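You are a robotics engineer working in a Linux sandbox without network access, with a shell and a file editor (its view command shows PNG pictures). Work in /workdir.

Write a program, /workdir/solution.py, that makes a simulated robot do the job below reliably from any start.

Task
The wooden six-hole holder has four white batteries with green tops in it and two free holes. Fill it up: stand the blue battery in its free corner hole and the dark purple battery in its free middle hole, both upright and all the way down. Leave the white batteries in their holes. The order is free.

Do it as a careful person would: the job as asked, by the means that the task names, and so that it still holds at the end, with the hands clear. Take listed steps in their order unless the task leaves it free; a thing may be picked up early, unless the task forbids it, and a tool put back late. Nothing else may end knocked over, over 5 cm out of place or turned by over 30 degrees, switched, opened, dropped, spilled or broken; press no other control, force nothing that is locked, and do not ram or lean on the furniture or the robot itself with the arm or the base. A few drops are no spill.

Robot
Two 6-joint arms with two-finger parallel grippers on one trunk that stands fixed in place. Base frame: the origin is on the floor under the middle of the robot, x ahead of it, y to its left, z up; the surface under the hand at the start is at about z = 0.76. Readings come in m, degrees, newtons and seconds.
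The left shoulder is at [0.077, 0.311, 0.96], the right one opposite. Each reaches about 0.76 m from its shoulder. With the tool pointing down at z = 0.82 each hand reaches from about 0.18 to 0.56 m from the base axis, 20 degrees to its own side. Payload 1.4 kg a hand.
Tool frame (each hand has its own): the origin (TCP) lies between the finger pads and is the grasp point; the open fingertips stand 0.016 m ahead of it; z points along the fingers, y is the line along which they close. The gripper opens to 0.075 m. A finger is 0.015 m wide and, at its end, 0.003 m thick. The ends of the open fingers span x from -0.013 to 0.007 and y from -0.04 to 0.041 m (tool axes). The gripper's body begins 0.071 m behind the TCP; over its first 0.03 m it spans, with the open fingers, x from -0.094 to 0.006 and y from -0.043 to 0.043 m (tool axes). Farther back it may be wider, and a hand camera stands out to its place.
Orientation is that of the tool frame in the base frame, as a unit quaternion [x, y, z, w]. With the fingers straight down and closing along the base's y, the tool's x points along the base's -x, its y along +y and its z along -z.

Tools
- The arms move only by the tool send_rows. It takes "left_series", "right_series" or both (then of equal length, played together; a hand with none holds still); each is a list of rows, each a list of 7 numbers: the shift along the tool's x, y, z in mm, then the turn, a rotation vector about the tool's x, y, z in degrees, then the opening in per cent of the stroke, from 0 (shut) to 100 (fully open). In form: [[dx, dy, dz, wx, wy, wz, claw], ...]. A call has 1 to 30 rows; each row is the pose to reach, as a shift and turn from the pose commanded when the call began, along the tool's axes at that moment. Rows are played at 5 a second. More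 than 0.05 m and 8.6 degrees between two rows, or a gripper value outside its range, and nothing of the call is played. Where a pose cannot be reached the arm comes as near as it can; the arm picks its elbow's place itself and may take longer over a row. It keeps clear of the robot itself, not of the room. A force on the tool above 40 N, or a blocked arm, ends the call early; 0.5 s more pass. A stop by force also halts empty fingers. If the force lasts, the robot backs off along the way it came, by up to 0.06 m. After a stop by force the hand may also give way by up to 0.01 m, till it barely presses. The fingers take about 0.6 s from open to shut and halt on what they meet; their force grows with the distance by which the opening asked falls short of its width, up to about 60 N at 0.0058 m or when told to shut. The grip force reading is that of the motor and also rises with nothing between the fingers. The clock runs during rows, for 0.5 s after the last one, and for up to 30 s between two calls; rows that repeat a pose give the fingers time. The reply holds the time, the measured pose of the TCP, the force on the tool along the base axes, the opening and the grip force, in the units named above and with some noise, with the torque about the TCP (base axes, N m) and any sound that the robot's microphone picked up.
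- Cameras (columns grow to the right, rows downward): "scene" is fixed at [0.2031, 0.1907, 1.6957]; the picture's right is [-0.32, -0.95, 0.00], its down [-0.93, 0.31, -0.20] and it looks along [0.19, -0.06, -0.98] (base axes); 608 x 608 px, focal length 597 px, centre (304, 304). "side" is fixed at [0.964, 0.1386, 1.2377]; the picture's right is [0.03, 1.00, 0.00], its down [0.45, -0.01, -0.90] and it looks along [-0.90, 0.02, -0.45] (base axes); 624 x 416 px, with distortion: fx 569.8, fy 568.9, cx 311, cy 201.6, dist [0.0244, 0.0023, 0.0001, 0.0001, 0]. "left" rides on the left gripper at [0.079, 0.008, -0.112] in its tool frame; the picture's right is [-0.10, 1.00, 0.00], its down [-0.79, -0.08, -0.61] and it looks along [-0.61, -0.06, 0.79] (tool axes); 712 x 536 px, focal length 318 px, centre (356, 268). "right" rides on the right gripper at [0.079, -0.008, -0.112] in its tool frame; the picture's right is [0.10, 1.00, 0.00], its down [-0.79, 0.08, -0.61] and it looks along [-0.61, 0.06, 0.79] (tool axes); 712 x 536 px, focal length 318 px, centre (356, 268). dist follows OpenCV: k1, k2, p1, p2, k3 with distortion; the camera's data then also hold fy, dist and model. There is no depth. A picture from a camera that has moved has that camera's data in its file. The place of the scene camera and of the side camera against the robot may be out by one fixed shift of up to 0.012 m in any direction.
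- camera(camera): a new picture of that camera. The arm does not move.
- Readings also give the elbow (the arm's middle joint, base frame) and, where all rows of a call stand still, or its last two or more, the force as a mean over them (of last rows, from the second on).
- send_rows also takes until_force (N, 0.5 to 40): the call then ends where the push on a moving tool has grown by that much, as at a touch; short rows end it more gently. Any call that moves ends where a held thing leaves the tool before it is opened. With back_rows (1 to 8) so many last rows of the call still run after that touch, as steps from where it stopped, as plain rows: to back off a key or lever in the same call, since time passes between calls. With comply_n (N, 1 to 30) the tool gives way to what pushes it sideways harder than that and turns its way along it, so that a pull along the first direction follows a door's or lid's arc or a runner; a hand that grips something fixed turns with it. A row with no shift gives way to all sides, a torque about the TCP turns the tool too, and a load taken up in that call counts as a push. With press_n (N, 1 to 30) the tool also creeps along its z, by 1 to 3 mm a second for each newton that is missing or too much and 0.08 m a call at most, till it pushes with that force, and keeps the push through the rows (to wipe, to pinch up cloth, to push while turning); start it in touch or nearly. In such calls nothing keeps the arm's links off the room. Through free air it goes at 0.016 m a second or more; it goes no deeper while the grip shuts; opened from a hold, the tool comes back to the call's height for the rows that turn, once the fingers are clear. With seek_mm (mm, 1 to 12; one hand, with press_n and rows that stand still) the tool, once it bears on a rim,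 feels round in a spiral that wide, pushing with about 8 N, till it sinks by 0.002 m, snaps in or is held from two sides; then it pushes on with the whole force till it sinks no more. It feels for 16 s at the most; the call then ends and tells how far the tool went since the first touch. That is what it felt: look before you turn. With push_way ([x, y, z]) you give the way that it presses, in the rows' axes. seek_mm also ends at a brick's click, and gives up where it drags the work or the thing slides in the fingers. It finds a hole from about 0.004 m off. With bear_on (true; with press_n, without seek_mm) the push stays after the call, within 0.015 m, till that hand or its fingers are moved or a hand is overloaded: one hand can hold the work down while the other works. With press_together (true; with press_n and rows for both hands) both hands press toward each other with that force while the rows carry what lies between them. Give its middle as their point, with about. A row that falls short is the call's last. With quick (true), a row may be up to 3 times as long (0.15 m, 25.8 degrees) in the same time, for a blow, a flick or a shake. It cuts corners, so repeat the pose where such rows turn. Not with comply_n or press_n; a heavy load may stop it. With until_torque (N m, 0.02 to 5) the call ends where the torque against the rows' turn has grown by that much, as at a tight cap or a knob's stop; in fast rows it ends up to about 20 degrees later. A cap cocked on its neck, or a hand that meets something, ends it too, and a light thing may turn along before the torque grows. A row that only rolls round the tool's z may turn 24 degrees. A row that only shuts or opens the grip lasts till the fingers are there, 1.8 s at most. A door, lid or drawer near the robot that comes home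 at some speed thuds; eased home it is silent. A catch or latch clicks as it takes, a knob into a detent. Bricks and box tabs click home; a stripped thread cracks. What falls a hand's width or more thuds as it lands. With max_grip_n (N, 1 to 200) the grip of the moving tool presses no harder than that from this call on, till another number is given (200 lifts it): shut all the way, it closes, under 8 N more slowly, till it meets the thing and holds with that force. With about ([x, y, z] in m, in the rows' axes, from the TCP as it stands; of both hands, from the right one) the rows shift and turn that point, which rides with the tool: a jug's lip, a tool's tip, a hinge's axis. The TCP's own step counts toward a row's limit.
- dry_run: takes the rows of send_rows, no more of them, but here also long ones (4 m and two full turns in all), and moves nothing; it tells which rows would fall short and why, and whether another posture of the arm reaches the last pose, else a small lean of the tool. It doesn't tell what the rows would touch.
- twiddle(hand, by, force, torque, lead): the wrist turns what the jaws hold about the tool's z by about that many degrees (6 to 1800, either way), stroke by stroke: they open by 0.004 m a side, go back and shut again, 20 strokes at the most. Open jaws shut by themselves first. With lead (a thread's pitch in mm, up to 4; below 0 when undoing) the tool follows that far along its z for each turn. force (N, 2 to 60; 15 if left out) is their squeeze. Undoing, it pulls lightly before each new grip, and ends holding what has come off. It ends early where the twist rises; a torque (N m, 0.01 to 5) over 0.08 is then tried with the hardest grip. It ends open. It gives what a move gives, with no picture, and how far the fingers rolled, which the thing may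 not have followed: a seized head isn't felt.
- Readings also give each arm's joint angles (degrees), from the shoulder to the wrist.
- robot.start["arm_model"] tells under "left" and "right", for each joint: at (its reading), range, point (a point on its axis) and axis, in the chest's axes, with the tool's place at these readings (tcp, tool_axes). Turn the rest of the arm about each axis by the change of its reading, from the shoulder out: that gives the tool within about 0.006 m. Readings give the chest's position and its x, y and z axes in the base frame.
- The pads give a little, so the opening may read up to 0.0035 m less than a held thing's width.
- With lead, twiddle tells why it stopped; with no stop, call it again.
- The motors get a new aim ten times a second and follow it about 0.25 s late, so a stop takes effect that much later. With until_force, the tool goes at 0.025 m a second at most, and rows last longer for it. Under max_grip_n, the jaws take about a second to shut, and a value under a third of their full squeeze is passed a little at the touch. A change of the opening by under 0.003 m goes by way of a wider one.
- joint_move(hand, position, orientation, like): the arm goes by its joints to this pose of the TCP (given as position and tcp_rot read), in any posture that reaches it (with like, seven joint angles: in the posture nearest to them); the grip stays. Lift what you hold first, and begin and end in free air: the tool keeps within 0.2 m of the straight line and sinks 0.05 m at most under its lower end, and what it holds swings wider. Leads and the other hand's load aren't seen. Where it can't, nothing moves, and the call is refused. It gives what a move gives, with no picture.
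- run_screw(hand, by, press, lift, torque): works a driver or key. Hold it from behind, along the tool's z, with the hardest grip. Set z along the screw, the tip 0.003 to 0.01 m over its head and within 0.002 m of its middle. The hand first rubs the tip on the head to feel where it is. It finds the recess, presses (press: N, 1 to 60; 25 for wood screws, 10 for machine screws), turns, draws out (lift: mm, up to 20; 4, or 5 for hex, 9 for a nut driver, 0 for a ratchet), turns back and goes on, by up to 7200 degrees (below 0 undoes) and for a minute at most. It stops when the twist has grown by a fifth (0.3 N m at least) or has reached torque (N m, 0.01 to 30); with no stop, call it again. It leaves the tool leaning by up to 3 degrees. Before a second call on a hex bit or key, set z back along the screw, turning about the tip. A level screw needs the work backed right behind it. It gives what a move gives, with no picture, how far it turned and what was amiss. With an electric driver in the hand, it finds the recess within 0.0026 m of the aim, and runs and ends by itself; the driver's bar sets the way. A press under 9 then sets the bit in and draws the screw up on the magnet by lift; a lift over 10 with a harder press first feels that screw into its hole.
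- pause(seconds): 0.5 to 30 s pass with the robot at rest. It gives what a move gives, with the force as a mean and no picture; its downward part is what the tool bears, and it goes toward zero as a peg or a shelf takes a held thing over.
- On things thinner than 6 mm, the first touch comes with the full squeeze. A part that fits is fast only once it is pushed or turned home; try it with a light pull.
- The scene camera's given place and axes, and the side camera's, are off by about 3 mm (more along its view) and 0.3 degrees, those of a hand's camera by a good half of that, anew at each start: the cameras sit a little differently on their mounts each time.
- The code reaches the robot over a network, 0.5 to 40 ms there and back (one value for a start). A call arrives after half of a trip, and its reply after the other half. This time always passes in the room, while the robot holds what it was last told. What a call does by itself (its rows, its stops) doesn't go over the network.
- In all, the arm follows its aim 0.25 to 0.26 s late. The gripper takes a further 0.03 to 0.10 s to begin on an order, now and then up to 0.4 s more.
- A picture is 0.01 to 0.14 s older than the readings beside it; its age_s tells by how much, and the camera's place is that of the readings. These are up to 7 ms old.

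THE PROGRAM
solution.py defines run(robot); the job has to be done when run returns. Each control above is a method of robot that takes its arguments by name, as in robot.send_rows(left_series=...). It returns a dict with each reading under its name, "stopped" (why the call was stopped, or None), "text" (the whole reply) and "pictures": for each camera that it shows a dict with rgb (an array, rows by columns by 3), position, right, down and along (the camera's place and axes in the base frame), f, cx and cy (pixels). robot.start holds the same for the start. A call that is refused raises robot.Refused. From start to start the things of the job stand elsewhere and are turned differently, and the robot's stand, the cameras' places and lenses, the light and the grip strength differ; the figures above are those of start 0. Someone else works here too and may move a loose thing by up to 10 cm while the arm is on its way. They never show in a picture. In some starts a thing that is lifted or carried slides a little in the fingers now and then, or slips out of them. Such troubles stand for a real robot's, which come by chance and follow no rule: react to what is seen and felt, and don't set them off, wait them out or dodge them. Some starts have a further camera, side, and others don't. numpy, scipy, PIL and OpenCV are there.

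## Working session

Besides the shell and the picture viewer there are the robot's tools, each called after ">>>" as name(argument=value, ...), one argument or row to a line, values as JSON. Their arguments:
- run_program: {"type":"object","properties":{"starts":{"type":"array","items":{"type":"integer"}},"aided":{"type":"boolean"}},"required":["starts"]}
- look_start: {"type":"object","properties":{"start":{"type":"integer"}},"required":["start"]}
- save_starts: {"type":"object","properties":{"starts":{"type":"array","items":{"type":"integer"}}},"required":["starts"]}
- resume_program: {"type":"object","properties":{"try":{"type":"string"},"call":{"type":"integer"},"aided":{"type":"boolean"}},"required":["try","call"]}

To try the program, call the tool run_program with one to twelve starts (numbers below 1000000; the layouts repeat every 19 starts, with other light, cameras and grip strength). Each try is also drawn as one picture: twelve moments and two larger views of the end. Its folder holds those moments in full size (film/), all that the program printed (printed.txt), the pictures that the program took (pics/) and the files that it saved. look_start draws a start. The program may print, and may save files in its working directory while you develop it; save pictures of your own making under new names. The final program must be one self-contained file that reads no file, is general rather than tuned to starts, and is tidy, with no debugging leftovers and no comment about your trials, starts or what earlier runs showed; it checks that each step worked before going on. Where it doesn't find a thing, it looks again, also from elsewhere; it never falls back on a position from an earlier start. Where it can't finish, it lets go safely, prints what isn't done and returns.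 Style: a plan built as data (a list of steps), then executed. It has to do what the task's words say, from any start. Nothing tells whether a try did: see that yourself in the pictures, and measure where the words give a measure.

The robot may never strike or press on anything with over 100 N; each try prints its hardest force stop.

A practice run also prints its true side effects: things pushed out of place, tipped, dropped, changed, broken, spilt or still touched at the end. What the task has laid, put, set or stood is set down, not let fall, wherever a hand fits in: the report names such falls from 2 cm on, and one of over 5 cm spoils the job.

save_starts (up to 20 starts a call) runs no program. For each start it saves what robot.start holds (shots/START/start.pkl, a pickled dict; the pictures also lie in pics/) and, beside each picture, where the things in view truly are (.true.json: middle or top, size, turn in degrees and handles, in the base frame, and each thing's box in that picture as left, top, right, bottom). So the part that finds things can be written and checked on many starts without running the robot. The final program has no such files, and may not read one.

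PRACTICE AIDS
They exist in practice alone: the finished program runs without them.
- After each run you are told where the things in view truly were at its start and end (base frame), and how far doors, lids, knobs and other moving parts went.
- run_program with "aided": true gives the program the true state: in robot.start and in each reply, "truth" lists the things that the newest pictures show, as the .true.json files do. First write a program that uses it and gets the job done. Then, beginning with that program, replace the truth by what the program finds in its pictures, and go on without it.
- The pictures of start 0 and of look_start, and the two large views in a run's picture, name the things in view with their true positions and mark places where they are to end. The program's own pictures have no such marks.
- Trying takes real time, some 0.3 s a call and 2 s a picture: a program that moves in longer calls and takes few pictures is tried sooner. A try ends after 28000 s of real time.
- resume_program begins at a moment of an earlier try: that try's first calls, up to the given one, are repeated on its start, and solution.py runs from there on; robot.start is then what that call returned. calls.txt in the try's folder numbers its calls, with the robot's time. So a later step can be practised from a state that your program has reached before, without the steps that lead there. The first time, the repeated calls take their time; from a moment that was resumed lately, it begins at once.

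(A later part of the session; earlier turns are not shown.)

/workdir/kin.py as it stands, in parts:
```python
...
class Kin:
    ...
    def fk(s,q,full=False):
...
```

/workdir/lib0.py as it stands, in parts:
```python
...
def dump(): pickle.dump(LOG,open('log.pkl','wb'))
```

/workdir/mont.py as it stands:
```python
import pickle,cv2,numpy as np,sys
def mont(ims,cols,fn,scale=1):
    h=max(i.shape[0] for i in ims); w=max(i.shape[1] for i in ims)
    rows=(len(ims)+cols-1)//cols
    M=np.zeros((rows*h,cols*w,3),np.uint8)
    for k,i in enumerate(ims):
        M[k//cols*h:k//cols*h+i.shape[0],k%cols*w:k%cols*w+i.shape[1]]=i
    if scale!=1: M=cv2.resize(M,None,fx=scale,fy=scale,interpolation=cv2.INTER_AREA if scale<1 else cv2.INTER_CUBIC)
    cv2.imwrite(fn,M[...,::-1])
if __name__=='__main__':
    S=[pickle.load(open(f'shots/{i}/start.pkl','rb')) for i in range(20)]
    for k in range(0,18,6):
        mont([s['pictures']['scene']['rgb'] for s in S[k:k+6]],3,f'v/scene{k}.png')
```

View /workdir/v/a.png

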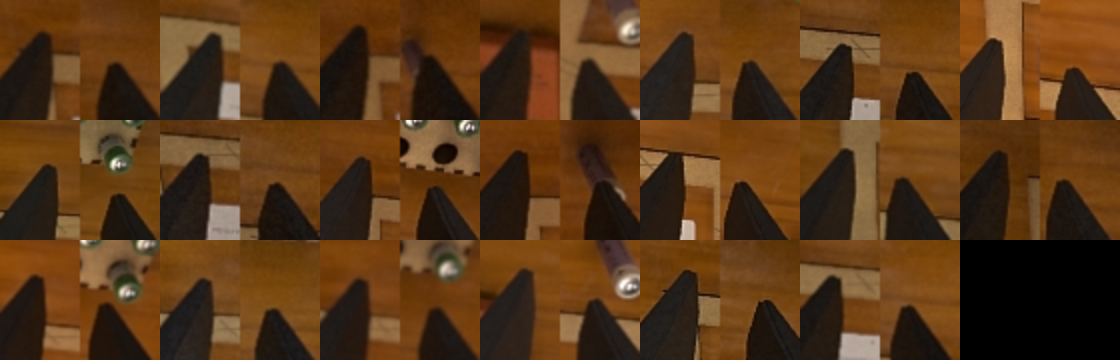

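```bash
cd /workdir; cat > vis0.py <<'E'
import itertools
import cv2
import numpy as np
from scipy.spatial.transform import Rotation
MM=1e-3
UP=np.array([0,0,1.])
TABLE=0.76
def turn(v): return cv2.Rodrigues(np.asarray(v,float))[0]
def rotvec(R): return Rotation.from_matrix(R).as_rotvec()
def unit(v): return v/np.maximum(np.linalg.norm(v,axis=-1,keepdims=True),1e-12)
class View:
    def __init__(s,p):
        s.rgb=p['rgb'].astype(np.float32)
        s.c=np.array(p['position'],float)
        s.R=Rotation.from_matrix(np.column_stack([p['right'],p['down'],p['along']])).as_matrix()
        s.c0,s.R0=s.c.copy(),s.R.copy()
        s.f=p['f']; s.mid=np.array([p['cx'],p['cy']])-.5
        s.soft=cv2.GaussianBlur(s.rgb,(0,0),0.7)
    def project(s,X):
        Y=(X-s.c)@s.R
        return Y[...,:2]/np.maximum(Y[...,2:],1e-3)*s.f+s.mid
    def ray(s,uv):
        uv=(np.asarray(uv,float)-s.mid)/s.f
        return unit(np.concatenate([uv,np.ones_like(uv[...,:1])],-1)@s.R.T)
    def on_plane(s,uv,z):
        d=s.ray(uv); return s.c+d*(z-s.c[2])/np.minimum(d[...,2:],-1e-3)
    def inside(s,uv,m=3):
        h,w=s.rgb.shape[:2]; return (uv[...,0]>m)&(uv[...,1]>m)&(uv[...,0]<w-m)&(uv[...,1]<h-m)
def sample(im,uv):
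    uv=uv.astype(np.float32)
    return cv2.remap(im,uv[...,0],uv[...,1],cv2.INTER_LINEAR,borderMode=cv2.BORDER_REPLICATE)
HOLES=np.array([(15,-30,0),(15,0,0),(15,30,0),(-15,30,0),(-15,0,0),(-15,-30,0)])*MM
HR=7.75
def holder_edges():
    # point, direction from wood to dark, kind
    E=[]
    def seg(a,b,n,kind,step=1.3,trim=1.0):
        a,b=np.array(a,float),np.array(b,float); L=np.linalg.norm(b-a)
        k=max(1,int((L-2*trim)/step))
        for t in (np.arange(k)+.5)/k: E.append((*(a+(b-a)*(trim+t*(L-2*trim))/L),*n,kind))
    for s in (-1,1):
        for lo,hi in [(-45,-33)]+[(c-3,c+3) for c in range(-24,25,12)]+[(33,45)]:
            seg((s*24.5,max(lo,-42),0),(s*24.5,min(hi,42),0),(s,0,0),0)
            if lo>-45: E.append((s*26,lo,0,0,1,0,1))
            if hi<45: E.append((s*26,hi,0,0,-1,0,1))
        for lo,hi in [(-27.5,-20.5)]+[(c-2.5,c+3.5) for c in range(-12,25,12)]:
            seg((max(lo,-24.5),s*42,0),(min(hi,24.5),s*42,0),(0,s,0),2)
            if lo>-27: E.append((lo,s*43.5,0,1,0,0,3))
            if hi<27: E.append((hi,s*43.5,0,-1,0,0,3))
        seg((s*37.5,-55,-27),(s*37.5,55,-27),(s,0,0),4,step=4)
        seg((-37.5,s*55,-27),(37.5,s*55,-27),(0,s,0),5,step=4)
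    for k in (0,1):
        for a in np.arange(24)*np.pi/12:
            d=np.array([np.cos(a),np.sin(a),0]); E.append((*(HOLES[k]/MM+HR*d),*-d,6+k))
    E=np.array(E); return E[:,:3]*MM,E[:,3:6],E[:,6].astype(int)
EP,EN,EK=holder_edges()
def hidden(P,c,filled):
    d=c-P; d=d/d[:,2:]
    hid=np.zeros(len(P),bool)
    for z in np.arange(-24,25,4)*MM:
        Q=P+d*(z-P[:,2:]); act=z>=P[:,2]
        if z<=0: hid|=(P[:,2]<-MM)&(abs(Q[:,0])<30*MM)&(abs(Q[:,1])<47.5*MM)
        if z>=0: hid|=(np.linalg.norm(Q[:,None,:2]-filled[:,:2],axis=2)<8.7*MM).any(1)
    return hid
def peaks(score,t):
    k=np.clip(score.argmax(1),1,len(t)-2); i=np.arange(len(k))
    a,b,c=score[i,k-1],score[i,k],score[i,k+1]
    ok=(b>=a)&(b>=c)
    return t[k]+(t[1]-t[0])*np.clip(.5*(a-c)/np.minimum(a-2*b+c,-1e-9),-.5,.5),b*ok
def track(v,Hp,HRm,reach=(5,4,3,2.5,2,2)):
    g=v.soft[...,1:].mean(2)
    for rr in reach:
        P=EP@HRm.T+Hp; N=EN@HRm.T
        uv=v.project(P)
        vis=v.inside(uv)&~hidden(EP,(v.c-Hp)@HRm,HOLES[2:])
        P,N,uv,K=P[vis],N[vis],uv[vis],EK[vis]
        if len(P)<30: return 0,None
        T=unit(v.project(P+np.cross(N,UP)*1e-4)-uv); n=T[:,::-1]*[1,-1]
        n*=np.sign(((v.project(P+N*1e-4)-uv)*n).sum(1))[:,None]
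        t=np.arange(-rr,rr+.1,.5)
        a=sample(g,uv[:,None]+n[:,None]*(t-1)[:,None]); b=sample(g,uv[:,None]+n[:,None]*(t+1)[:,None])
        off,st=peaks(a-b,t)
        col=sample(v.soft,(uv+n*(off-1.5)[:,None])[None])[0]+1
        wood=(col[:,1]/col[:,0]>.62)&(col[:,1]/col[:,0]<.98)&(col[:,2]/col[:,1]<.9)
        w=(st/col[:,1:].mean(1)>.12)*wood*1.
        if w.sum()<20: return 0,None
        c,R=v.c,v.R; J=[]
        for k in range(6):
            e=np.eye(6)[k]*1e-5; v.c=c+e[:3]; v.R=turn(e[3:])@R
            J.append(((v.project(P)-uv)*n).sum(1)/1e-5)
        J=np.column_stack(J+[np.ones(len(P))])
        x=np.zeros(7); pr=np.diag(1/np.array([.01]*3+[.05]*3+[.2])**2)
        for it in range(6):
            r=off-J@x; s=max(.4,rr*.6**(it+1)); W=w/(1+(r/s)**2)**2
            A=J.T@(J*W[:,None])/.4**2+pr; x=np.linalg.solve(A,J.T@(W*off)/.4**2)
        v.c=c+x[:3]; v.R=turn(x[3:6])@R
    r=off-J@x; good=(w>0)&(abs(r)<.7)
    mmpx=1e-4/abs(((v.project(P+N*1e-4)-v.project(P))*n).sum(1))
    return good.sum(),dict(uv=v.project(P),good=good,r=r,K=K,bias=x[6],w=w,n=len(P),mm=r*mmpx/MM,cov=np.linalg.inv(A),idx=np.where(vis)[0])
def greens(v):
    r,g,b=np.moveaxis(v.soft,2,0)
    m=((g>1.08*r)&(g>1.15*b)&(g>22)).astype(np.uint8)
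    m=cv2.morphologyEx(m,cv2.MORPH_CLOSE,np.ones((3,3)))
    out=[]
    for c in cv2.findContours(m,cv2.RETR_EXTERNAL,cv2.CHAIN_APPROX_NONE)[0]:
        uv,rad=cv2.minEnclosingCircle(c); p=v.on_plane(uv,TABLE+.047)
        size=2*rad/v.f*((p-v.c)@v.R[:,2])
        if .008<size<.028: out.append((*uv,*p))
    return np.array(out).reshape(-1,5)
E
cat > t3.py <<'E'
from vis0 import *
from mont import mont
import pickle,sys,time
from scipy.optimize import least_squares
ims=[];OUT=[]
for run in sys.argv[1:]:
  for l in pickle.load(open(f'runs/{run}/log.pkl','rb')):
    v=View(l['pic']); H=l['H']; G=greens(v); M=HOLES[2:]+H+[0,0,.017]
    best=(0,None,v.c,v.R); t0=time.time()
    for g in G:
        for m in M:
            d=m-g[2:]
            if np.linalg.norm(d)>.045: continue
            D=np.linalg.norm(G[:,None,2:]+d-M,axis=2); i,j=np.where(D<.008)
            if len(i)<min(len(G),2): continue
            v.c=v.c0+(M[j]-G[i,2:]).mean(0); v.R=v.R0
            n,info=track(v,H,np.eye(3))
            if n>best[0]: best=(n,info,v.c,v.R)
    n,info,v.c,v.R=best
    im=l['pic']['rgb']; u=v.project(H).astype(int); x0,y0=np.clip(u-90,0,[im.shape[1]-180,im.shape[0]-180])
    im=cv2.resize(im[y0:y0+180,x0:x0+180],None,fx=2,fy=2,interpolation=cv2.INTER_CUBIC)
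    if n:
        for p,g in zip(info['uv'],info['good']): cv2.circle(im,tuple(np.round((p-[x0,y0]+.5)*2-.5).astype(int)),1,(0,255,0) if g else (255,0,0),-1)
        dR=v.R@v.R0.T
        if l['cam']!='scene':
            p=l['arms'][l['cam']][0]; dp=v.c+dR@(p-v.c0)-p
        else: dp=v.c-v.c0
        print(run[4:],l['cam'],l['tag'],len(G),n,info['n'],'dp',(dp/MM).round(1),'dR',np.degrees(rotvec(dR)).round(1),'b%.2f'%info['bias'],'rms%.2f'%info['r'][info['good']].std())
        OUT.append(dict(run=run,cam=l['cam'],tag=l['tag'],dp=dp,dR=dR,arm=l['arms'].get(l['cam']),info=info,n=n,c=v.c,R=v.R))
    else: print(run,l['cam'],l['tag'],'fail',len(G))
    ims.append(im)
pickle.dump(OUT,open('v/out.pkl','wb'))
mont(ims[:20],5,'v/a.png')
E
python3 t3.py 004_start1 004_start4 004_start13
```

```text
start1 scene s 1 184 241 dp [ -1.3   1.  -10. ] dR [-0.1  0.1 -0.2] b0.19 rms0.20
start1 right 0 4 165 184 dp [ 2.3 -2.8  2.6] dR [-1.6 -2.9  0.9] b0.37 rms0.25
start1 right 1 4 159 191 dp [4.  0.1 0.8] dR [-1.5 -2.2  1.8] b0.50 rms0.20
start1 right 2 4 156 190 dp [ 4.3 -0.1  0.3] dR [-1.6 -2.3  1.8] b0.48 rms0.16
start1 right 3 4 134 145 dp [2.6 1.9 0.6] dR [-1.7 -2.5  2. ] b0.46 rms0.14
start1 right 4 3 175 192 dp [3.3 0.2 1.4] dR [-1.5 -2.1  2.2] b0.44 rms0.21
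start1 right 5 5 172 190 dp [ 1.3 -1.2 -0.5] dR [-1.7 -2.3  1.8] b0.48 rms0.19
start1 right 6 5 153 175 dp [4.9 3.2 1. ] dR [-1.7 -2.7  1.8] b0.46 rms0.20
start1 right 7 4 182 220 dp [-2.8 -0.8 -4.2] dR [-1.  -3.   2.4] b0.37 rms0.21
start1 right 8 1 151 170 dp [ 2.7 -0.5  1.6] dR [-2.  -2.9  0.5] b0.47 rms0.22
start1 left 0 4 45 161 dp [-13.2  30.2 -10.9] dR [-1.5 -0.4  0.9] b-0.08 rms0.25
start1 left 1 4 197 220 dp [  2.5  15.2 -10.1] dR [ 5.   3.9 -1.3] b0.41 rms0.23
start1 left 2 5 165 195 dp [ 6.4 11.5 -5.1] dR [ 3.6  3.2 -1.3] b0.46 rms0.17
start1 left 3 4 29 195 dp [-11.4  40.    9.5] dR [ 2.6 -3.3 -1.4] b0.05 rms0.24
start1 left 4 3 131 192 dp [15.1  0.9  5.9] dR [ 1.3  1.8 -1.3] b0.36 rms0.23
start1 left 5 5 163 191 dp [ 8.9 13.  -4.7] dR [ 3.5  3.1 -1.1] b0.43 rms0.23
start1 left 6 4 195 204 dp [ 8.1 13.6 -5.5] dR [ 3.9  2.9 -1. ] b0.40 rms0.25
start1 left 7 4 190 233 dp [ 7.7  9.8 -5.9] dR [ 2.4  2.9 -1.2] b0.35 rms0.22
004_start1 left 8 fail 1
004_start1 left blue fail 0
004_start4 scene s fail 1
start4 right 0 4 173 185 dp [ -2.9 -11.7  -6. ] dR [ 0.6  4.7 -1.1] b0.24 rms0.22
start4 right 1 4 192 215 dp [  1.5 -13.1   1.2] dR [-0.1  4.3 -3.3] b0.29 rms0.20
start4 right 2 4 169 191 dp [  1.7 -14.3   1. ] dR [-0.3  4.6 -3.2] b0.30 rms0.13
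start4 right 3 4 143 158 dp [  0.6 -11.6   0.5] dR [ 0.2  4.2 -3. ] b0.28 rms0.15
start4 right 4 3 164 193 dp [-0.9 -9.5  0.9] dR [ 0.8  4.6 -3. ] b0.29 rms0.19
start4 right 5 4 174 192 dp [  2.  -11.3   2.1] dR [-0.1  4.4 -3.3] b0.30 rms0.18
start4 right 6 4 164 172 dp [  2.  -16.3  -1.8] dR [-0.8  4.3 -3.4] b0.34 rms0.18
start4 right 7 4 202 226 dp [ 7.4 -7.1  7.7] dR [ 0.5  4.4 -3.5] b0.22 rms0.20
start4 right 8 1 41 190 dp [-14.7 -29.3   1.5] dR [-0.3 -1.7 -0.6] b-0.00 rms0.24
start4 left 0 4 177 178 dp [ 8.4 14.2 -8.9] dR [4.1 0.1 1.1] b0.05 rms0.22
start4 left 1 4 167 196 dp [ 3.7 13.6 -6.2] dR [ 5.3  0.4 -0.3] b0.17 rms0.15
start4 left 2 5 159 194 dp [ 5.3 11.5 -2.9] dR [ 4.6 -0.2 -0.3] b0.17 rms0.10
start4 left 3 4 42 172 dp [-5.1 29.3 -2.7] dR [4.6 1.7 0.8] b-0.02 rms0.20
start4 left 4 3 129 192 dp [13.2  3.2  3.5] dR [ 3.2 -1.  -0.3] b0.14 rms0.16
start4 left 5 4 172 188 dp [ 6.7 12.7 -4.5] dR [ 4.8 -0.2  0.1] b0.21 rms0.18
start4 left 6 4 195 206 dp [ 9.4 12.5 -1.6] dR [ 4.7 -0.9  0.1] b0.19 rms0.19
start4 left 7 4 153 190 dp [ 1.8  9.3 -8.7] dR [ 4.5  0.9 -0.7] b0.15 rms0.12
004_start4 left 8 fail 1
004_start4 left blue fail 0
start13 scene s 5 224 225 dp [-4.  -4.5  3.6] dR [ 0.2 -0.  -0.3] b0.11 rms0.19
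start13 right 0 4 182 183 dp [-1.9 -4.4  1.5] dR [-0.8 -0.6 -1.1] b0.16 rms0.22
start13 right 1 4 154 190 dp [-0.1 -1.3  2.9] dR [-1.2 -1.1 -0.6] b0.27 rms0.13
start13 right 2 4 154 191 dp [-0.3 -1.5  3.3] dR [-1.2 -1.2 -0.7] b0.26 rms0.11
start13 right 3 4 148 162 dp [-1.1  1.3  3.5] dR [-1.4 -1.2 -0.4] b0.27 rms0.17
start13 right 4 3 170 193 dp [-1.4 -0.1  3.2] dR [-1.1 -1.  -0.4] b0.26 rms0.17
start13 right 5 4 170 188 dp [ 0.5 -0.1  2.3] dR [-1.6 -1.2 -0.7] b0.27 rms0.16
start13 right 6 4 183 201 dp [-0.  -2.6  4. ] dR [-1.5 -1.1 -0.7] b0.26 rms0.20
start13 right 7 4 176 211 dp [ 1.4  0.6 -0.9] dR [-1.9 -1.   0.2] b0.19 rms0.21
start13 right 8 1 155 178 dp [-2.7 -3.3  0.2] dR [-1.2 -0.  -1. ] b0.25 rms0.16
start13 left 0 5 164 174 dp [-3.1 -8.9  3.9] dR [-2.9 -1.6 -0.2] b0.18 rms0.23
start13 left 1 6 164 186 dp [  6.7 -22.3  15.5] dR [-5.3 -3.4  0.2] b0.33 rms0.15
start13 left 2 4 175 192 dp [ -2.7 -10.2  -2.7] dR [-2.8 -1.6  0.2] b0.32 rms0.19
start13 left 3 4 168 188 dp [  6.  -19.8  10.4] dR [-4.8 -3.3  0.2] b0.34 rms0.13
004_start13 left 4 fail 4
start13 left 5 7 155 174 dp [-1.1 -6.1 -2.5] dR [-2.9 -1.7  0.5] b0.27 rms0.20
start13 left 6 4 168 193 dp [ -3.6 -12.2  -4.1] dR [-3.  -0.8  0.5] b0.32 rms0.18
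start13 left 7 4 140 192 dp [-5.4 -3.6 -1.6] dR [-2.2 -2.1  0.3] b0.34 rms0.23
start13 left 8 4 28 122 dp [ 13.3 -18.    5.4] dR [-4.1  1.  -3. ] b0.18 rms0.28
start13 left blue 1 33 75 dp [-7.3 -3.5  2.2] dR [-2.4 -3.2 -0. ] b0.03 rms0.16
```

View /workdir/v/a.png

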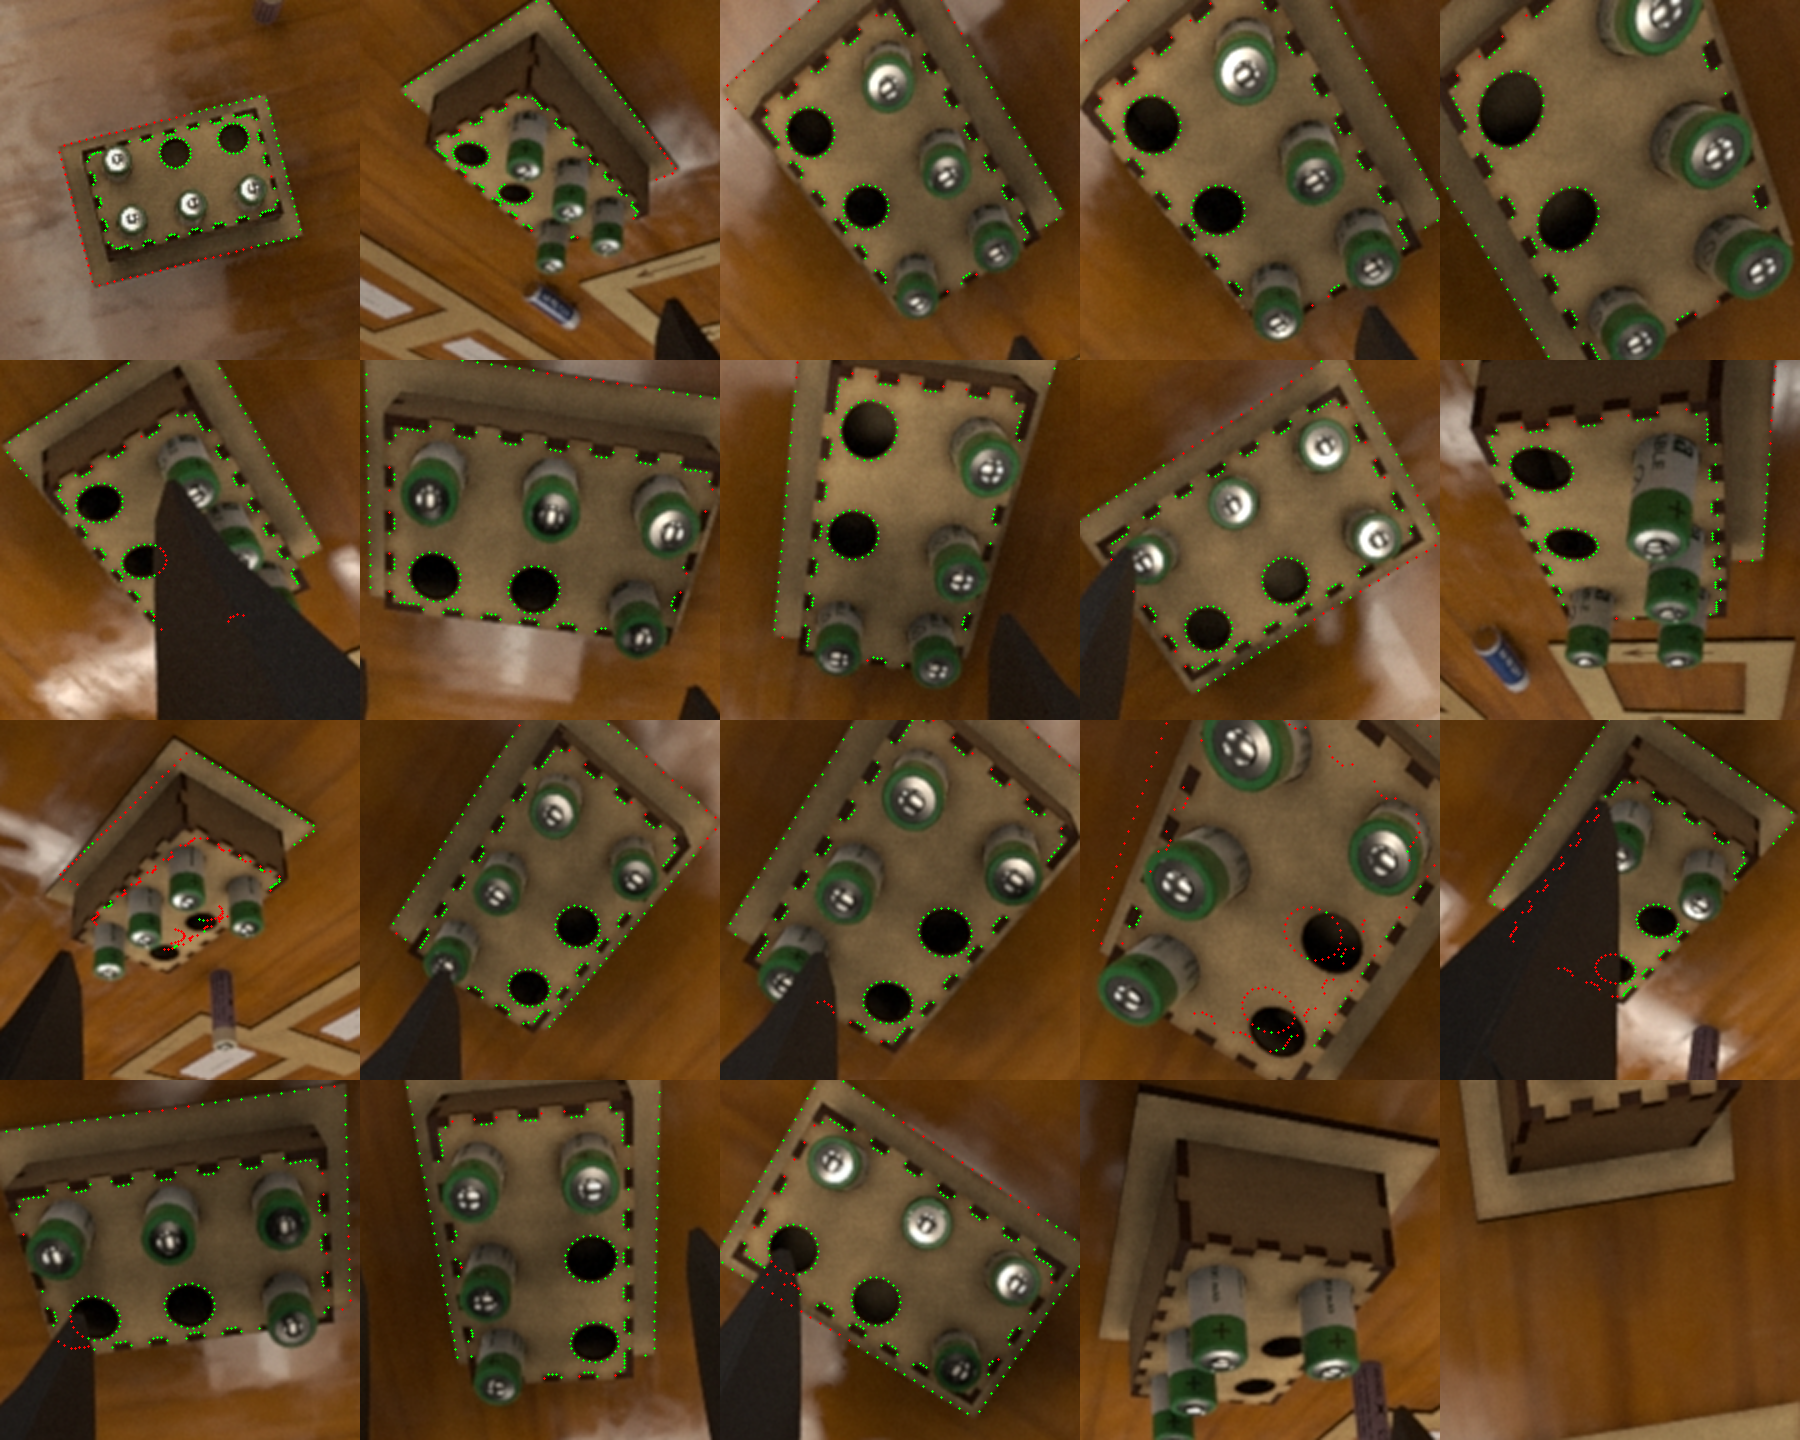

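```bash
cd /workdir; cat > t4.py <<'E'
from kin import *
import pickle
from scipy.optimize import least_squares
np.set_printoptions(suppress=True,linewidth=200)
O=pickle.load(open('v/out.pkl','rb'))
for run in ['004_start1','004_start4','004_start13']:
  s=pickle.load(open(f'shots/{run[9:]}/start.pkl','rb'))
  for hand in ['right','left']:
    K=Kin(s,hand); D=[o for o in O if o['run']==run and o['cam']==hand and o['n']>110]
    A=[];b=[]
    for o in D:
        p,R,q,w=o['arm']; pp,RR,P,Ax=K.fk(q,True)
        J=np.r_[np.cross(Ax,pp-P).T,Ax.T]
        A.append(np.c_[J,np.r_[R,np.zeros((3,3))]]*np.array([1,1,1,.15,.15,.15])[:,None]); b.append(np.r_[o['dp'],.15*Rot.from_matrix(o['dR']).as_rotvec()])
    A=np.vstack(A);b=np.concatenate(b)
    x=least_squares(lambda x:np.r_[(A@x-b)/.0007,x[:6]/.06,x[6:]/.002],np.zeros(9),loss='soft_l1').x
    print(run,hand,np.degrees(x[:6]).round(1),(x[6:]*1e3).round(1))
    for o,r in zip(D,(b-A@x).reshape(-1,6)):
        p,R,q,w=o['arm']
        print('   ',o['tag'],np.degrees(q).round(0),(r[:3]*1e3).round(1),np.degrees(r[3:]/.15).round(1),((K.fk(q)[0]-p)*1e3).round(1))
E
python3 t4.py
```

```text
004_start1 right [ 1.3 -0.2  0.5 -1.2  2.7 -0.8] [-0.1 -1.7 -1.9]
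    0 [ 37. -18. 138.  30.  86.  -6.] [-1.7 -0.5  1.4] [-0.  -0.5  0.3] [ 0.1 -0.   0.2]
    1 [42. 33. 82. 64. 90. -4.] [ 0.6 -0.6  0.1] [-0.1  0.2 -0.3] [-0.1 -0.1  0.3]
    2 [42. 36. 87. 57. 90. -3.] [ 1.  -0.7 -0.5] [-0.2  0.1 -0.2] [ 0.2 -0.2 -0.3]
    3 [37. 47. 66. 67. 90. -8.] [-0.5  0.3 -0.5] [-0.1 -0.2  0. ] [-0.3 -0.  -0.1]
    4 [ 33.  26. 101.  53.  90. -12.] [-0.8  0.7  0.4] [0.2 0.1 0.1] [0.1 0.4 0.3]
    5 [37. 33. 90. 58. 90. 37.] [ 0.  -0.4 -0. ] [-0.1  0.  -0.3] [ 0.4 -0.6 -0.4]
    6 [ 46.  33.  90.  57.  90. -44.] [ 0.8  0.4 -1.2] [-0.5 -0.1 -0.3] [0.4 0.1 0.1]
    7 [26. 39. 87. 66. 68. 63.] [-0.3  0.7  0.1] [ 0.7 -0.9 -0.2] [-0.1  0.3  0.4]
    8 [ 30.   0. 139.   4.  63. -30.] [-0.6  0.4  1.5] [-0.4 -0.6  0.3] [-0.1  0.2  0.2]
004_start1 left [-1.4  4.4 -6.4  6.9 -0.1 -2.7] [-2.6  0.7  1.2]
    1 [52. 56. 41. 82. 90.  7.] [-3.6  0.6 -4.4] [ 1.3  0.8 -0. ] [ 0.3 -0.2  0.1]
    2 [52. 57. 50. 73. 90.  7.] [-0.4 -2.2  0.6] [-0.1  0.1 -0.1] [ 0.2 -0.2  0.1]
    4 [48. 38. 84. 60. 90.  3.] [ 5.7 -6.3  6.9] [-2.1 -1.6 -0.1] [0.  0.1 0.1]
    5 [50. 46. 68. 65. 90. 50.] [0.8 0.6 0.2] [-0.2 -0.1  0.2] [ 0.3 -0.3 -0.2]
    6 [ 58.  51.  62.  68.  90. -32.] [ 0.1  4.9 -0.7] [-0.1  0.2  0.2] [-0.1  0.2 -0.3]
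    7 [40. 45. 77. 63. 66. 79.] [-0.4  0.3 -0.3] [ 0.2 -0.2 -0.2] [0.5 0.1 0.3]
004_start4 right [-3.1  1.9 -2.5  4.  -2.8  0.1] [ 1.4  1.  -0.9]
    0 [ 38. -18. 138.  31.  86.  -6.] [-1.  -3.9 -6.9] [0.7 0.5 0.7] [-0.2 -0.1 -0.5]
    1 [41. 33. 82. 64. 90. -4.] [0.4 0.4 0.1] [ 0.  -0.1 -0.1] [-0.  -0.  -0.3]
    2 [42. 35. 87. 57. 90. -3.] [ 0.4 -0.9  0.3] [-0.1  0.2 -0.1] [-0.   0.3 -0.5]
    3 [37. 47. 66. 67. 90. -8.] [0.3 5.3 1.2] [ 0.  -0.2  0.2] [ 0.3 -0.   0.2]
    4 [ 33.  26. 101.  54.  90. -12.] [ 0.8  1.6 -1. ] [0.3 0.3 0.2] [-0.3  0.6  0. ]
    5 [37. 33. 89. 58. 90. 37.] [ 0.2 -0.1  0.1] [-0.3 -0.  -0.1] [-0.4 -0.  -0.2]
    6 [ 46.  34.  89.  58.  90. -44.] [ 0.  -1.1 -1.1] [-0.3 -0.1 -0.2] [-0.   0.4 -0.1]
    7 [26. 39. 88. 66. 68. 63.] [0.2 1.7 0.8] [-0.4  0.1  0.3] [-0.1  0.5  0.1]
004_start4 left [-0.2  2.7 -3.4  4.1  3.1 -0.3] [ 0.1  2.1 -1.6]
    0 [ 55.   0. 123.  28.  95.   9.] [-0.4  6.  -8.6] [-0.3  0.4 -0.3] [0.1 0.1 0.1]
    1 [52. 57. 40. 83. 90.  6.] [-0.9 -0.5 -2.5] [ 0.7  0.7 -0.1] [ 0.3  0.6 -0. ]
    2 [52. 58. 48. 74. 90.  7.] [ 0.5 -2.3  0.7] [ 0.   0.  -0.1] [ 0.4  0.2 -0.1]
    4 [48. 37. 85. 59. 90.  3.] [ 6.5 -7.5  3.7] [-1.4 -1.  -0. ] [-0.   0.1 -0.3]
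    5 [50. 46. 68. 65. 90. 50.] [2.2 0.3 0.3] [ 0.2 -0.1  0.3] [ 0.1  0.2 -0.6]
    6 [ 58.  50.  63.  68.  90. -32.] [ 1.6  2.2 -0.1] [ 0.2 -0.1  0.3] [ 0.2  0.4 -0.2]
    7 [41. 45. 78. 62. 66. 79.] [-0.7 -0.7 -0. ] [ 0.1  0.4 -0.3] [0.1 0.3 0. ]
004_start13 right [ 0.4 -0.3  0.5 -0.5  1.7  1. ] [ 0.7  1.5 -2.9]
    0 [ 20. -12. 134.  32.  78. -21.] [-0.  -1.7  0.3] [ 0.2 -0.1  0.1] [-0.3  0.  -0.4]
    1 [ 32.  35.  78.  66.  89. -14.] [ 0.5 -0.6 -0.1] [ 0.1  0.1 -0.1] [-0.2 -0.3  0.3]
    2 [ 32.  38.  83.  59.  89. -13.] [ 0.4 -0.8  0.2] [ 0.1  0.  -0.1] [-0.3 -0.2 -0.6]
    3 [ 28.  51.  57.  71.  90. -17.] [-0.5  1.5  0. ] [-0.1 -0.   0.1] [-0.2 -0.2 -0.3]
    4 [ 22.  31.  94.  56.  90. -22.] [-0.5  1.1  0. ] [0.3 0.  0.2] [-0.1  0.4 -0.2]
    5 [27. 37. 83. 60. 90. 27.] [ 0.1 -0.4  0.1] [-0.2 -0.1 -0.1] [-0.4 -0.2  0. ]
    6 [ 36.  34.  88.  58.  90. -54.] [ 0.5 -0.3 -0. ] [-0.3  0.2 -0.1] [-0.2  0.1 -0.2]
    7 [17. 46. 75. 74. 69. 54.] [ 0.2  1.2 -0.9] [-0.  -0.4  0.2] [0.1 0.2 0.4]
    8 [ 16.   7. 131.  12.  56. -44.] [-0.5  0.3  0.3] [-0.   0.1  0.1] [-0.   0.  -0.1]
004_start13 left [ 1.  -2.9  5.1 -5.8 -0.2  1.3] [-3.7  1.9  1.7]
    0 [ 53.  15. 106.  30.  94.   7.] [ 0.2 -2.6  4.4] [ 0.5 -0.  -0.2] [-0.4 -0.1 -0.3]
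    1 [51. 68. 18. 87. 91.  6.] [ 2.3 -3.8 14.3] [-2.2 -1.4 -0.1] [-0.4 -0.2  0.1]
    2 [51. 63. 34. 74. 91.  6.] [-5.3  6.3 -3.8] [ 0.4  0.3 -0.1] [0.3 0.1 0. ]
    3 [50. 73. 17. 84. 91.  5.] [ 1.1 -1.   9.3] [-1.8 -1.3 -0. ] [-0.1 -0.4  0.4]
    5 [52. 46. 68. 58. 91. 52.] [-0.3  1.6 -1.8] [0.2 0.2 0.3] [0.  0.  0.3]
    6 [ 59.  50.  62.  61.  92. -30.] [-0.   1.2 -2.9] [0.4 0.7 0.2] [-0.1 -0.  -0. ]
    7 [43. 45. 78. 53. 65. 81.] [-0.3 -0.5  0.3] [ 0.1 -0.   0.1] [0.  0.1 0. ]
```

```bash
cd /workdir; cat > t5.py <<'E'
from kin import *
import pickle
from scipy.optimize import minimize
np.set_printoptions(suppress=True,linewidth=200)
O=pickle.load(open('v/out.pkl','rb'))
S=[]
for run in ['004_start1','004_start4','004_start13']:
  s=pickle.load(open(f'shots/{run[9:]}/start.pkl','rb'))
  for hand in ['right','left']:
    K=Kin(s,hand); D=[o for o in O if o['run']==run and o['cam']==hand and o['n']>110]; E=[]
    for o in D:
        p,R,q,w=o['arm']; pp,RR,P,Ax=K.fk(q,True)
        J=np.r_[np.cross(Ax,pp-P).T,Ax.T]
        a=p+o['dp']-o['c']; T=np.eye(6); T[:3,3:]=np.cross(np.eye(3),a).T
        E.append((J,R,q,np.r_[o['dp'],Rot.from_matrix(o['dR']).as_rotvec()],T@o['info']['cov'][:6,:6]@T.T))
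    S.append(E)
def KK(E,x):
    e=np.exp(x); off=np.radians(e[:6]); sm=np.radians(e[6:12]); ell=e[12]; ns=np.radians(e[13:19]); 
    n=len(E); M=np.zeros((6*n,6*n))
    for i,(J,R,q,_,C) in enumerate(E):
        for j,(J2,R2,q2,_,_) in enumerate(E):
            B=(J*(off**2+sm**2*np.exp(-.5*((q-q2)/ell)**2)+ns**2*(i==j)))@J2.T
            B[:3,:3]+=R@R2.T*.0015**2
            if i==j: B+=C*e[19]**2
            M[6*i:6*i+6,6*j:6*j+6]=B
    return M
def nll(x):
    t=0
    for E in S:
        M=KK(E,x); y=np.concatenate([e[3] for e in E]); t+=y@np.linalg.solve(M,y)+np.linalg.slogdet(M)[1]
    return t/2+.02*((x-x0)**2).sum()
x0=np.log([1.5]*6+[1]*6+[1]+[.1]*6+[1])
r=minimize(nll,x0,method='L-BFGS-B'); print(np.exp(r.x).round(2))
for E in S:
    M=KK(E,r.x); y=np.concatenate([e[3] for e in E]); Mi=np.linalg.inv(M); a=Mi@y
    loo=np.array([np.linalg.solve(Mi[i:i+6,i:i+6],a[i:i+6]) for i in range(0,len(y),6)])
    print((np.linalg.norm(loo[:,:3],axis=1)*1e3).round(1),np.degrees(np.linalg.norm(loo[:,3:],axis=1)).round(1))
E
python3 t5.py
```

```text
[1.5  2.23 3.1  3.97 2.09 1.41 0.16 0.24 0.79 0.06 0.04 0.05 0.11 0.15 0.02 0.25 0.02 0.12 0.02 2.48]
[2.2 0.6 0.7 1.  0.9 1.3 2.5 0.6 1.8] [0.6 0.4 0.4 0.4 0.2 0.4 0.7 1.2 0.9]
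[ 6.9  6.  14.9  3.6  6.3  8.6] [2.  0.5 2.9 0.5 0.5 1.5]
[9.7 0.4 1.8 5.8 2.1 1.5 3.3 3.8] [1.1 0.1 0.4 0.4 0.6 0.2 0.2 0.3]
[12.3  3.3  4.3 12.6  3.1  4.   6.5] [0.7 1.2 0.2 1.8 0.4 0.5 1.5]
[2.5 1.9 0.9 2.3 1.1 0.6 0.7 2.1 0.8] [0.3 0.3 0.1 0.2 0.4 0.3 0.4 0.6 0.1]
[ 3.6  7.  13.4  4.5  4.2  4.4  4.6] [0.8 1.1 1.3 0.2 0.4 0.6 0.3]
```

```bash
cd /workdir; sed -n '1,/S.append/p' t5.py > t6.py; cat >> t6.py <<'E'
for E in S[1:4]+S[5:]:
    for J,R,q,y,C in E:
        print(np.degrees(q).round(0),np.degrees(np.linalg.solve(J,y)).round(1))
    print()
E
python3 t6.py
```

```text
[52. 56. 41. 82. 90.  7.] [-1.2  6.9 -9.6  9.   0.1 -2.5]
[52. 57. 50. 73. 90.  7.] [-1.4  5.8 -8.9  7.9 -0.2 -2.7]
[48. 38. 84. 60. 90.  3.] [-1.6  3.8 -7.3  5.7 -0.3 -2.9]
[50. 46. 68. 65. 90. 50.] [-1.9  4.6 -6.5  6.6 -0.1 -3. ]
[ 58.  51.  62.  68.  90. -32.] [-1.8  4.  -5.3  6.1 -0.3 -2.8]
[40. 45. 77. 63. 66. 79.] [-1.6  4.5 -6.2  6.7  0.2 -3.1]

[ 38. -18. 138.  31.  86.  -6.] [-4.3  1.1 -0.3  2.6 -4.5 -1.1]
[41. 33. 82. 64. 90. -4.] [-2.9  1.5 -2.1  3.9 -2.7  0.4]
[42. 35. 87. 57. 90. -3.] [-3.1  1.7 -2.3  4.3 -2.8  0.2]
[37. 47. 66. 67. 90. -8.] [-2.4  2.1 -3.3  4.5 -2.7  0.6]
[ 33.  26. 101.  54.  90. -12.] [-3.   1.9 -2.5  4.1 -3.2 -0. ]
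[37. 33. 89. 58. 90. 37.] [-2.8  1.8 -2.7  4.4 -2.5  0.5]
[ 46.  34.  89.  58.  90. -44.] [-3.1  1.5 -1.8  3.8 -2.5  0.3]
[26. 39. 88. 66. 68. 63.] [-2.6  2.2 -3.7  5.  -2.5  0.4]

[ 55.   0. 123.  28.  95.   9.] [-1.4  1.8 -0.8  2.2  1.9 -1.5]
[52. 57. 40. 83. 90.  6.] [-0.3  4.4 -6.1  6.1  3.  -0.5]
[52. 58. 48. 74. 90.  7.] [-0.3  3.4 -5.3  5.3  3.  -0.5]
[48. 37. 85. 59. 90.  3.] [-0.5  2.8 -5.2  4.1  2.9 -0.7]
[50. 46. 68. 65. 90. 50.] [-0.5  2.6 -3.7  4.6  3.3 -0.4]
[ 58.  50.  63.  68.  90. -32.] [-0.6  2.8 -3.9  4.5  3.3 -0.5]
[41. 45. 78. 62. 66. 79.] [-0.2  2.7 -3.5  4.8  2.9 -0.7]

[ 53.  15. 106.  30.  94.   7.] [ 1.  -1.6  2.2 -3.8 -0.1  0.9]
[51. 68. 18. 87. 91.  6.] [ 0.7  1.4 -6.8 -0.8 -0.5  1. ]
[51. 63. 34. 74. 91.  6.] [ 0.8 -4.8  9.9 -8.2 -0.3  1. ]
[50. 73. 17. 84. 91.  5.] [  0.7 -10.3  18.  -13.6  -0.4   1. ]
[52. 46. 68. 58. 91. 52.] [ 0.4 -2.6  5.3 -6.1 -0.3  1. ]
[ 59.  50.  62.  61.  92. -30.] [ 0.8 -0.9  2.4 -4.4 -0.6  1.4]
[43. 45. 78. 53. 65. 81.] [ 0.7 -2.9  5.8 -6.4 -0.2  1.1]
```

```bash
cd /workdir; cat > t7.py <<'E'
import pickle,json,cv2,numpy as np
from mont import mont
np.set_printoptions(suppress=True,linewidth=200)
ims=[];ims2=[];T=[];P=[];B=[]
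def ch(c): c=np.asarray(c,float)+2; return np.stack([np.log(c[...,0]/c[...,1]),np.log(c[...,2]/c[...,1]),c[...,1]],-1)
for i in range(20):
    s=pickle.load(open(f'shots/{i}/start.pkl','rb'))
    for cam in ['right','left','scene']:
        im=s['pictures'][cam]['rgb']; C=ch(cv2.GaussianBlur(im,(0,0),.7))
        m=(C[...,0]>.35)&(C[...,1]<-.6); t=np.median(C[m],0); T.append(t)
        for th in json.load(open(f'shots/{i}/pics/000_{cam}.true.json'))['things']:
            if 'box' in th and 'alka' in th['name'] and cam!='left':
                l,tp,r,b=th['box']; x,y=(l+r)//2,(tp+b)//2
                c=cv2.getRectSubPix(im,(56,56) if cam=='right' else (42,42),(x,y)); (ims if cam=='right' else ims2).append(cv2.resize(c,(168,168),interpolation=cv2.INTER_CUBIC))
                c=C[tp:b,l:r].reshape(-1,3); m=(c[:,0]>.15)&(c[:,1]>-.25)&(c[:,2]<70)
                if m.sum()>5: P.append([i,cam=='scene',m.sum(),*np.median(c[m],0),*t])
            if 'box' in th and 'zinc' in th['name']:
                l,tp,r,b=th['box'];c=C[tp:b,l:r].reshape(-1,3); m=c[:,1]-c[:,0]>.3
                if m.sum()>5: B.append(np.median(c[m],0))
print('table',np.percentile(T,[0,10,50,90,100],axis=0).round(2).T)
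print('blue',np.percentile(B,[0,10,50,90,100],axis=0).round(2).T)
P=np.array(P)
for k in (0,1): print('purple',np.percentile(P[P[:,1]==k][:,2:6],[0,10,50,90,100],axis=0).round(2).T)
mont(ims+ims2,10,'v/a.png')
E
python3 t7.py
```

```text
table [[ 0.49  0.52  0.57  0.63  0.65]
 [-1.43 -1.31 -1.17 -1.02 -0.95]
 [45.   51.   57.5  66.   72.  ]]
blue [[-0.3  -0.24 -0.14 -0.07 -0.03]
 [ 0.26  0.29  0.34  0.44  0.52]
 [39.   46.   56.5  64.7  71.  ]]
purple [[ 60.   113.   175.   256.8  388.  ]
 [  0.28   0.32   0.39   0.48   0.49]
 [ -0.18  -0.18  -0.08  -0.02   0.09]
 [ 29.    34.8   45.25  53.6   56.  ]]
purple [[ 22.    26.4   55.   161.8  185.  ]
 [  0.37   0.39   0.4    0.46   0.49]
 [ -0.22  -0.21  -0.16  -0.09   0.02]
 [ 37.    39.    47.    54.8   58.  ]]
```

View /workdir/v/a.png

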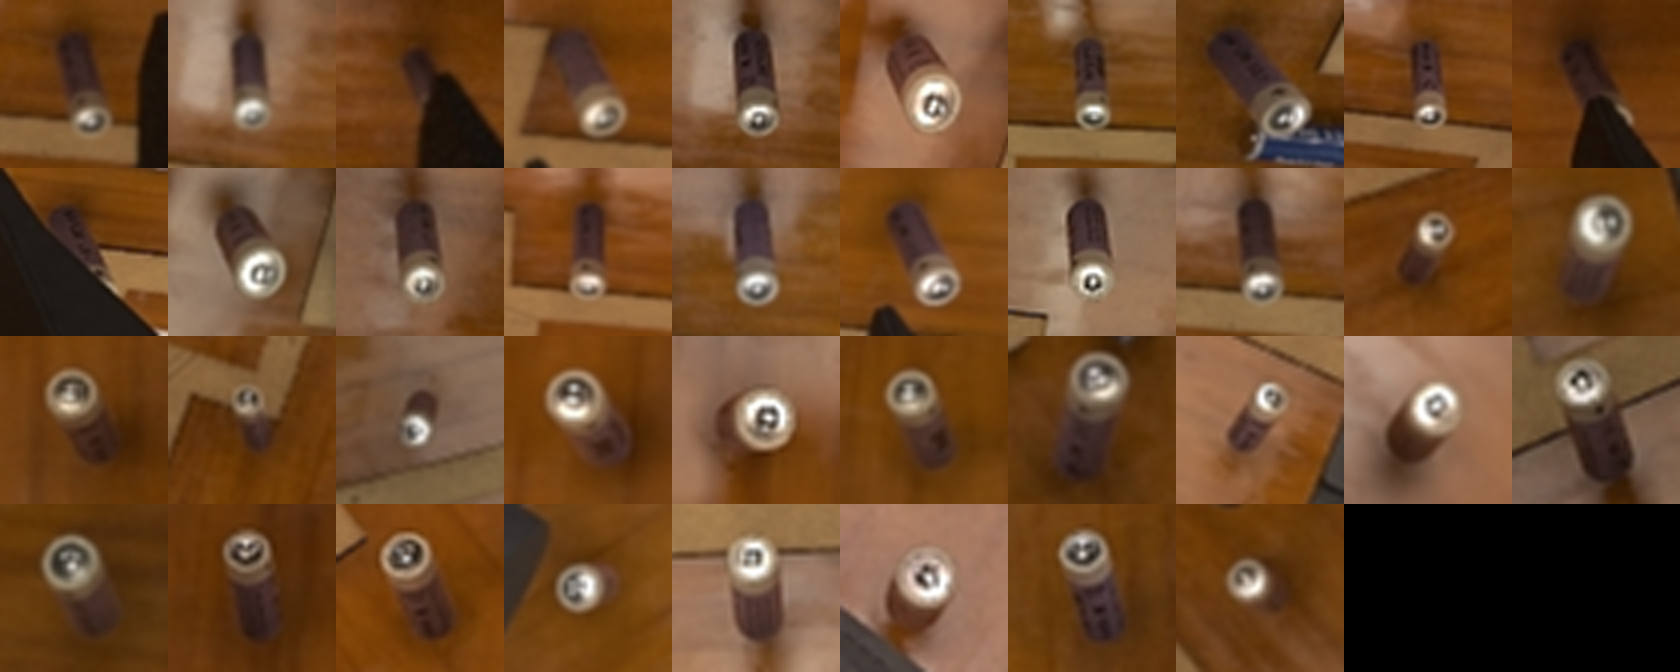

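```bash
cd /workdir; cat > t8.py <<'E'
from vis0 import *
from mont import mont
import pickle
L=pickle.load(open('runs/003_start0/log.pkl','rb'))
ims=[]
def rect(i,hand,y,xr,zr,k,gam=.45):
    l=L[i]; v=View(l['pic']); p,R,q,w=l['arms'][hand]
    z,x=np.mgrid[zr[0]:zr[1]:1/k,xr[0]:xr[1]:1/k]
    X=np.stack([x,0*x+y,z],-1)*MM@R.T+p
    im=(255*(sample(v.rgb,v.project(X))/255)**gam).astype(np.uint8).copy()
    st=10 if k>3 else 20
    for xx in range(xr[0],xr[1],st):
        for zz in range(zr[0],zr[1],st): cv2.circle(im,(int((xx-xr[0])*k),int((zz-zr[0])*k)),3 if xx==0 and zz==0 else 1,(255,255,0) if xx and zz else (255,0,0),-1)
    return im
ims=[rect(7,'right',37.5,(-70,20),(-80,30),5),rect(7,'right',-37.5,(-70,20),(-80,30),5),rect(12,'left',7,(-70,20),(-80,30),5),rect(15,'left',0,(-120,120),(-240,40),2)]
mont(ims,4,'v/a.png')
E
python3 t8.py
```

```text
(no output)
```

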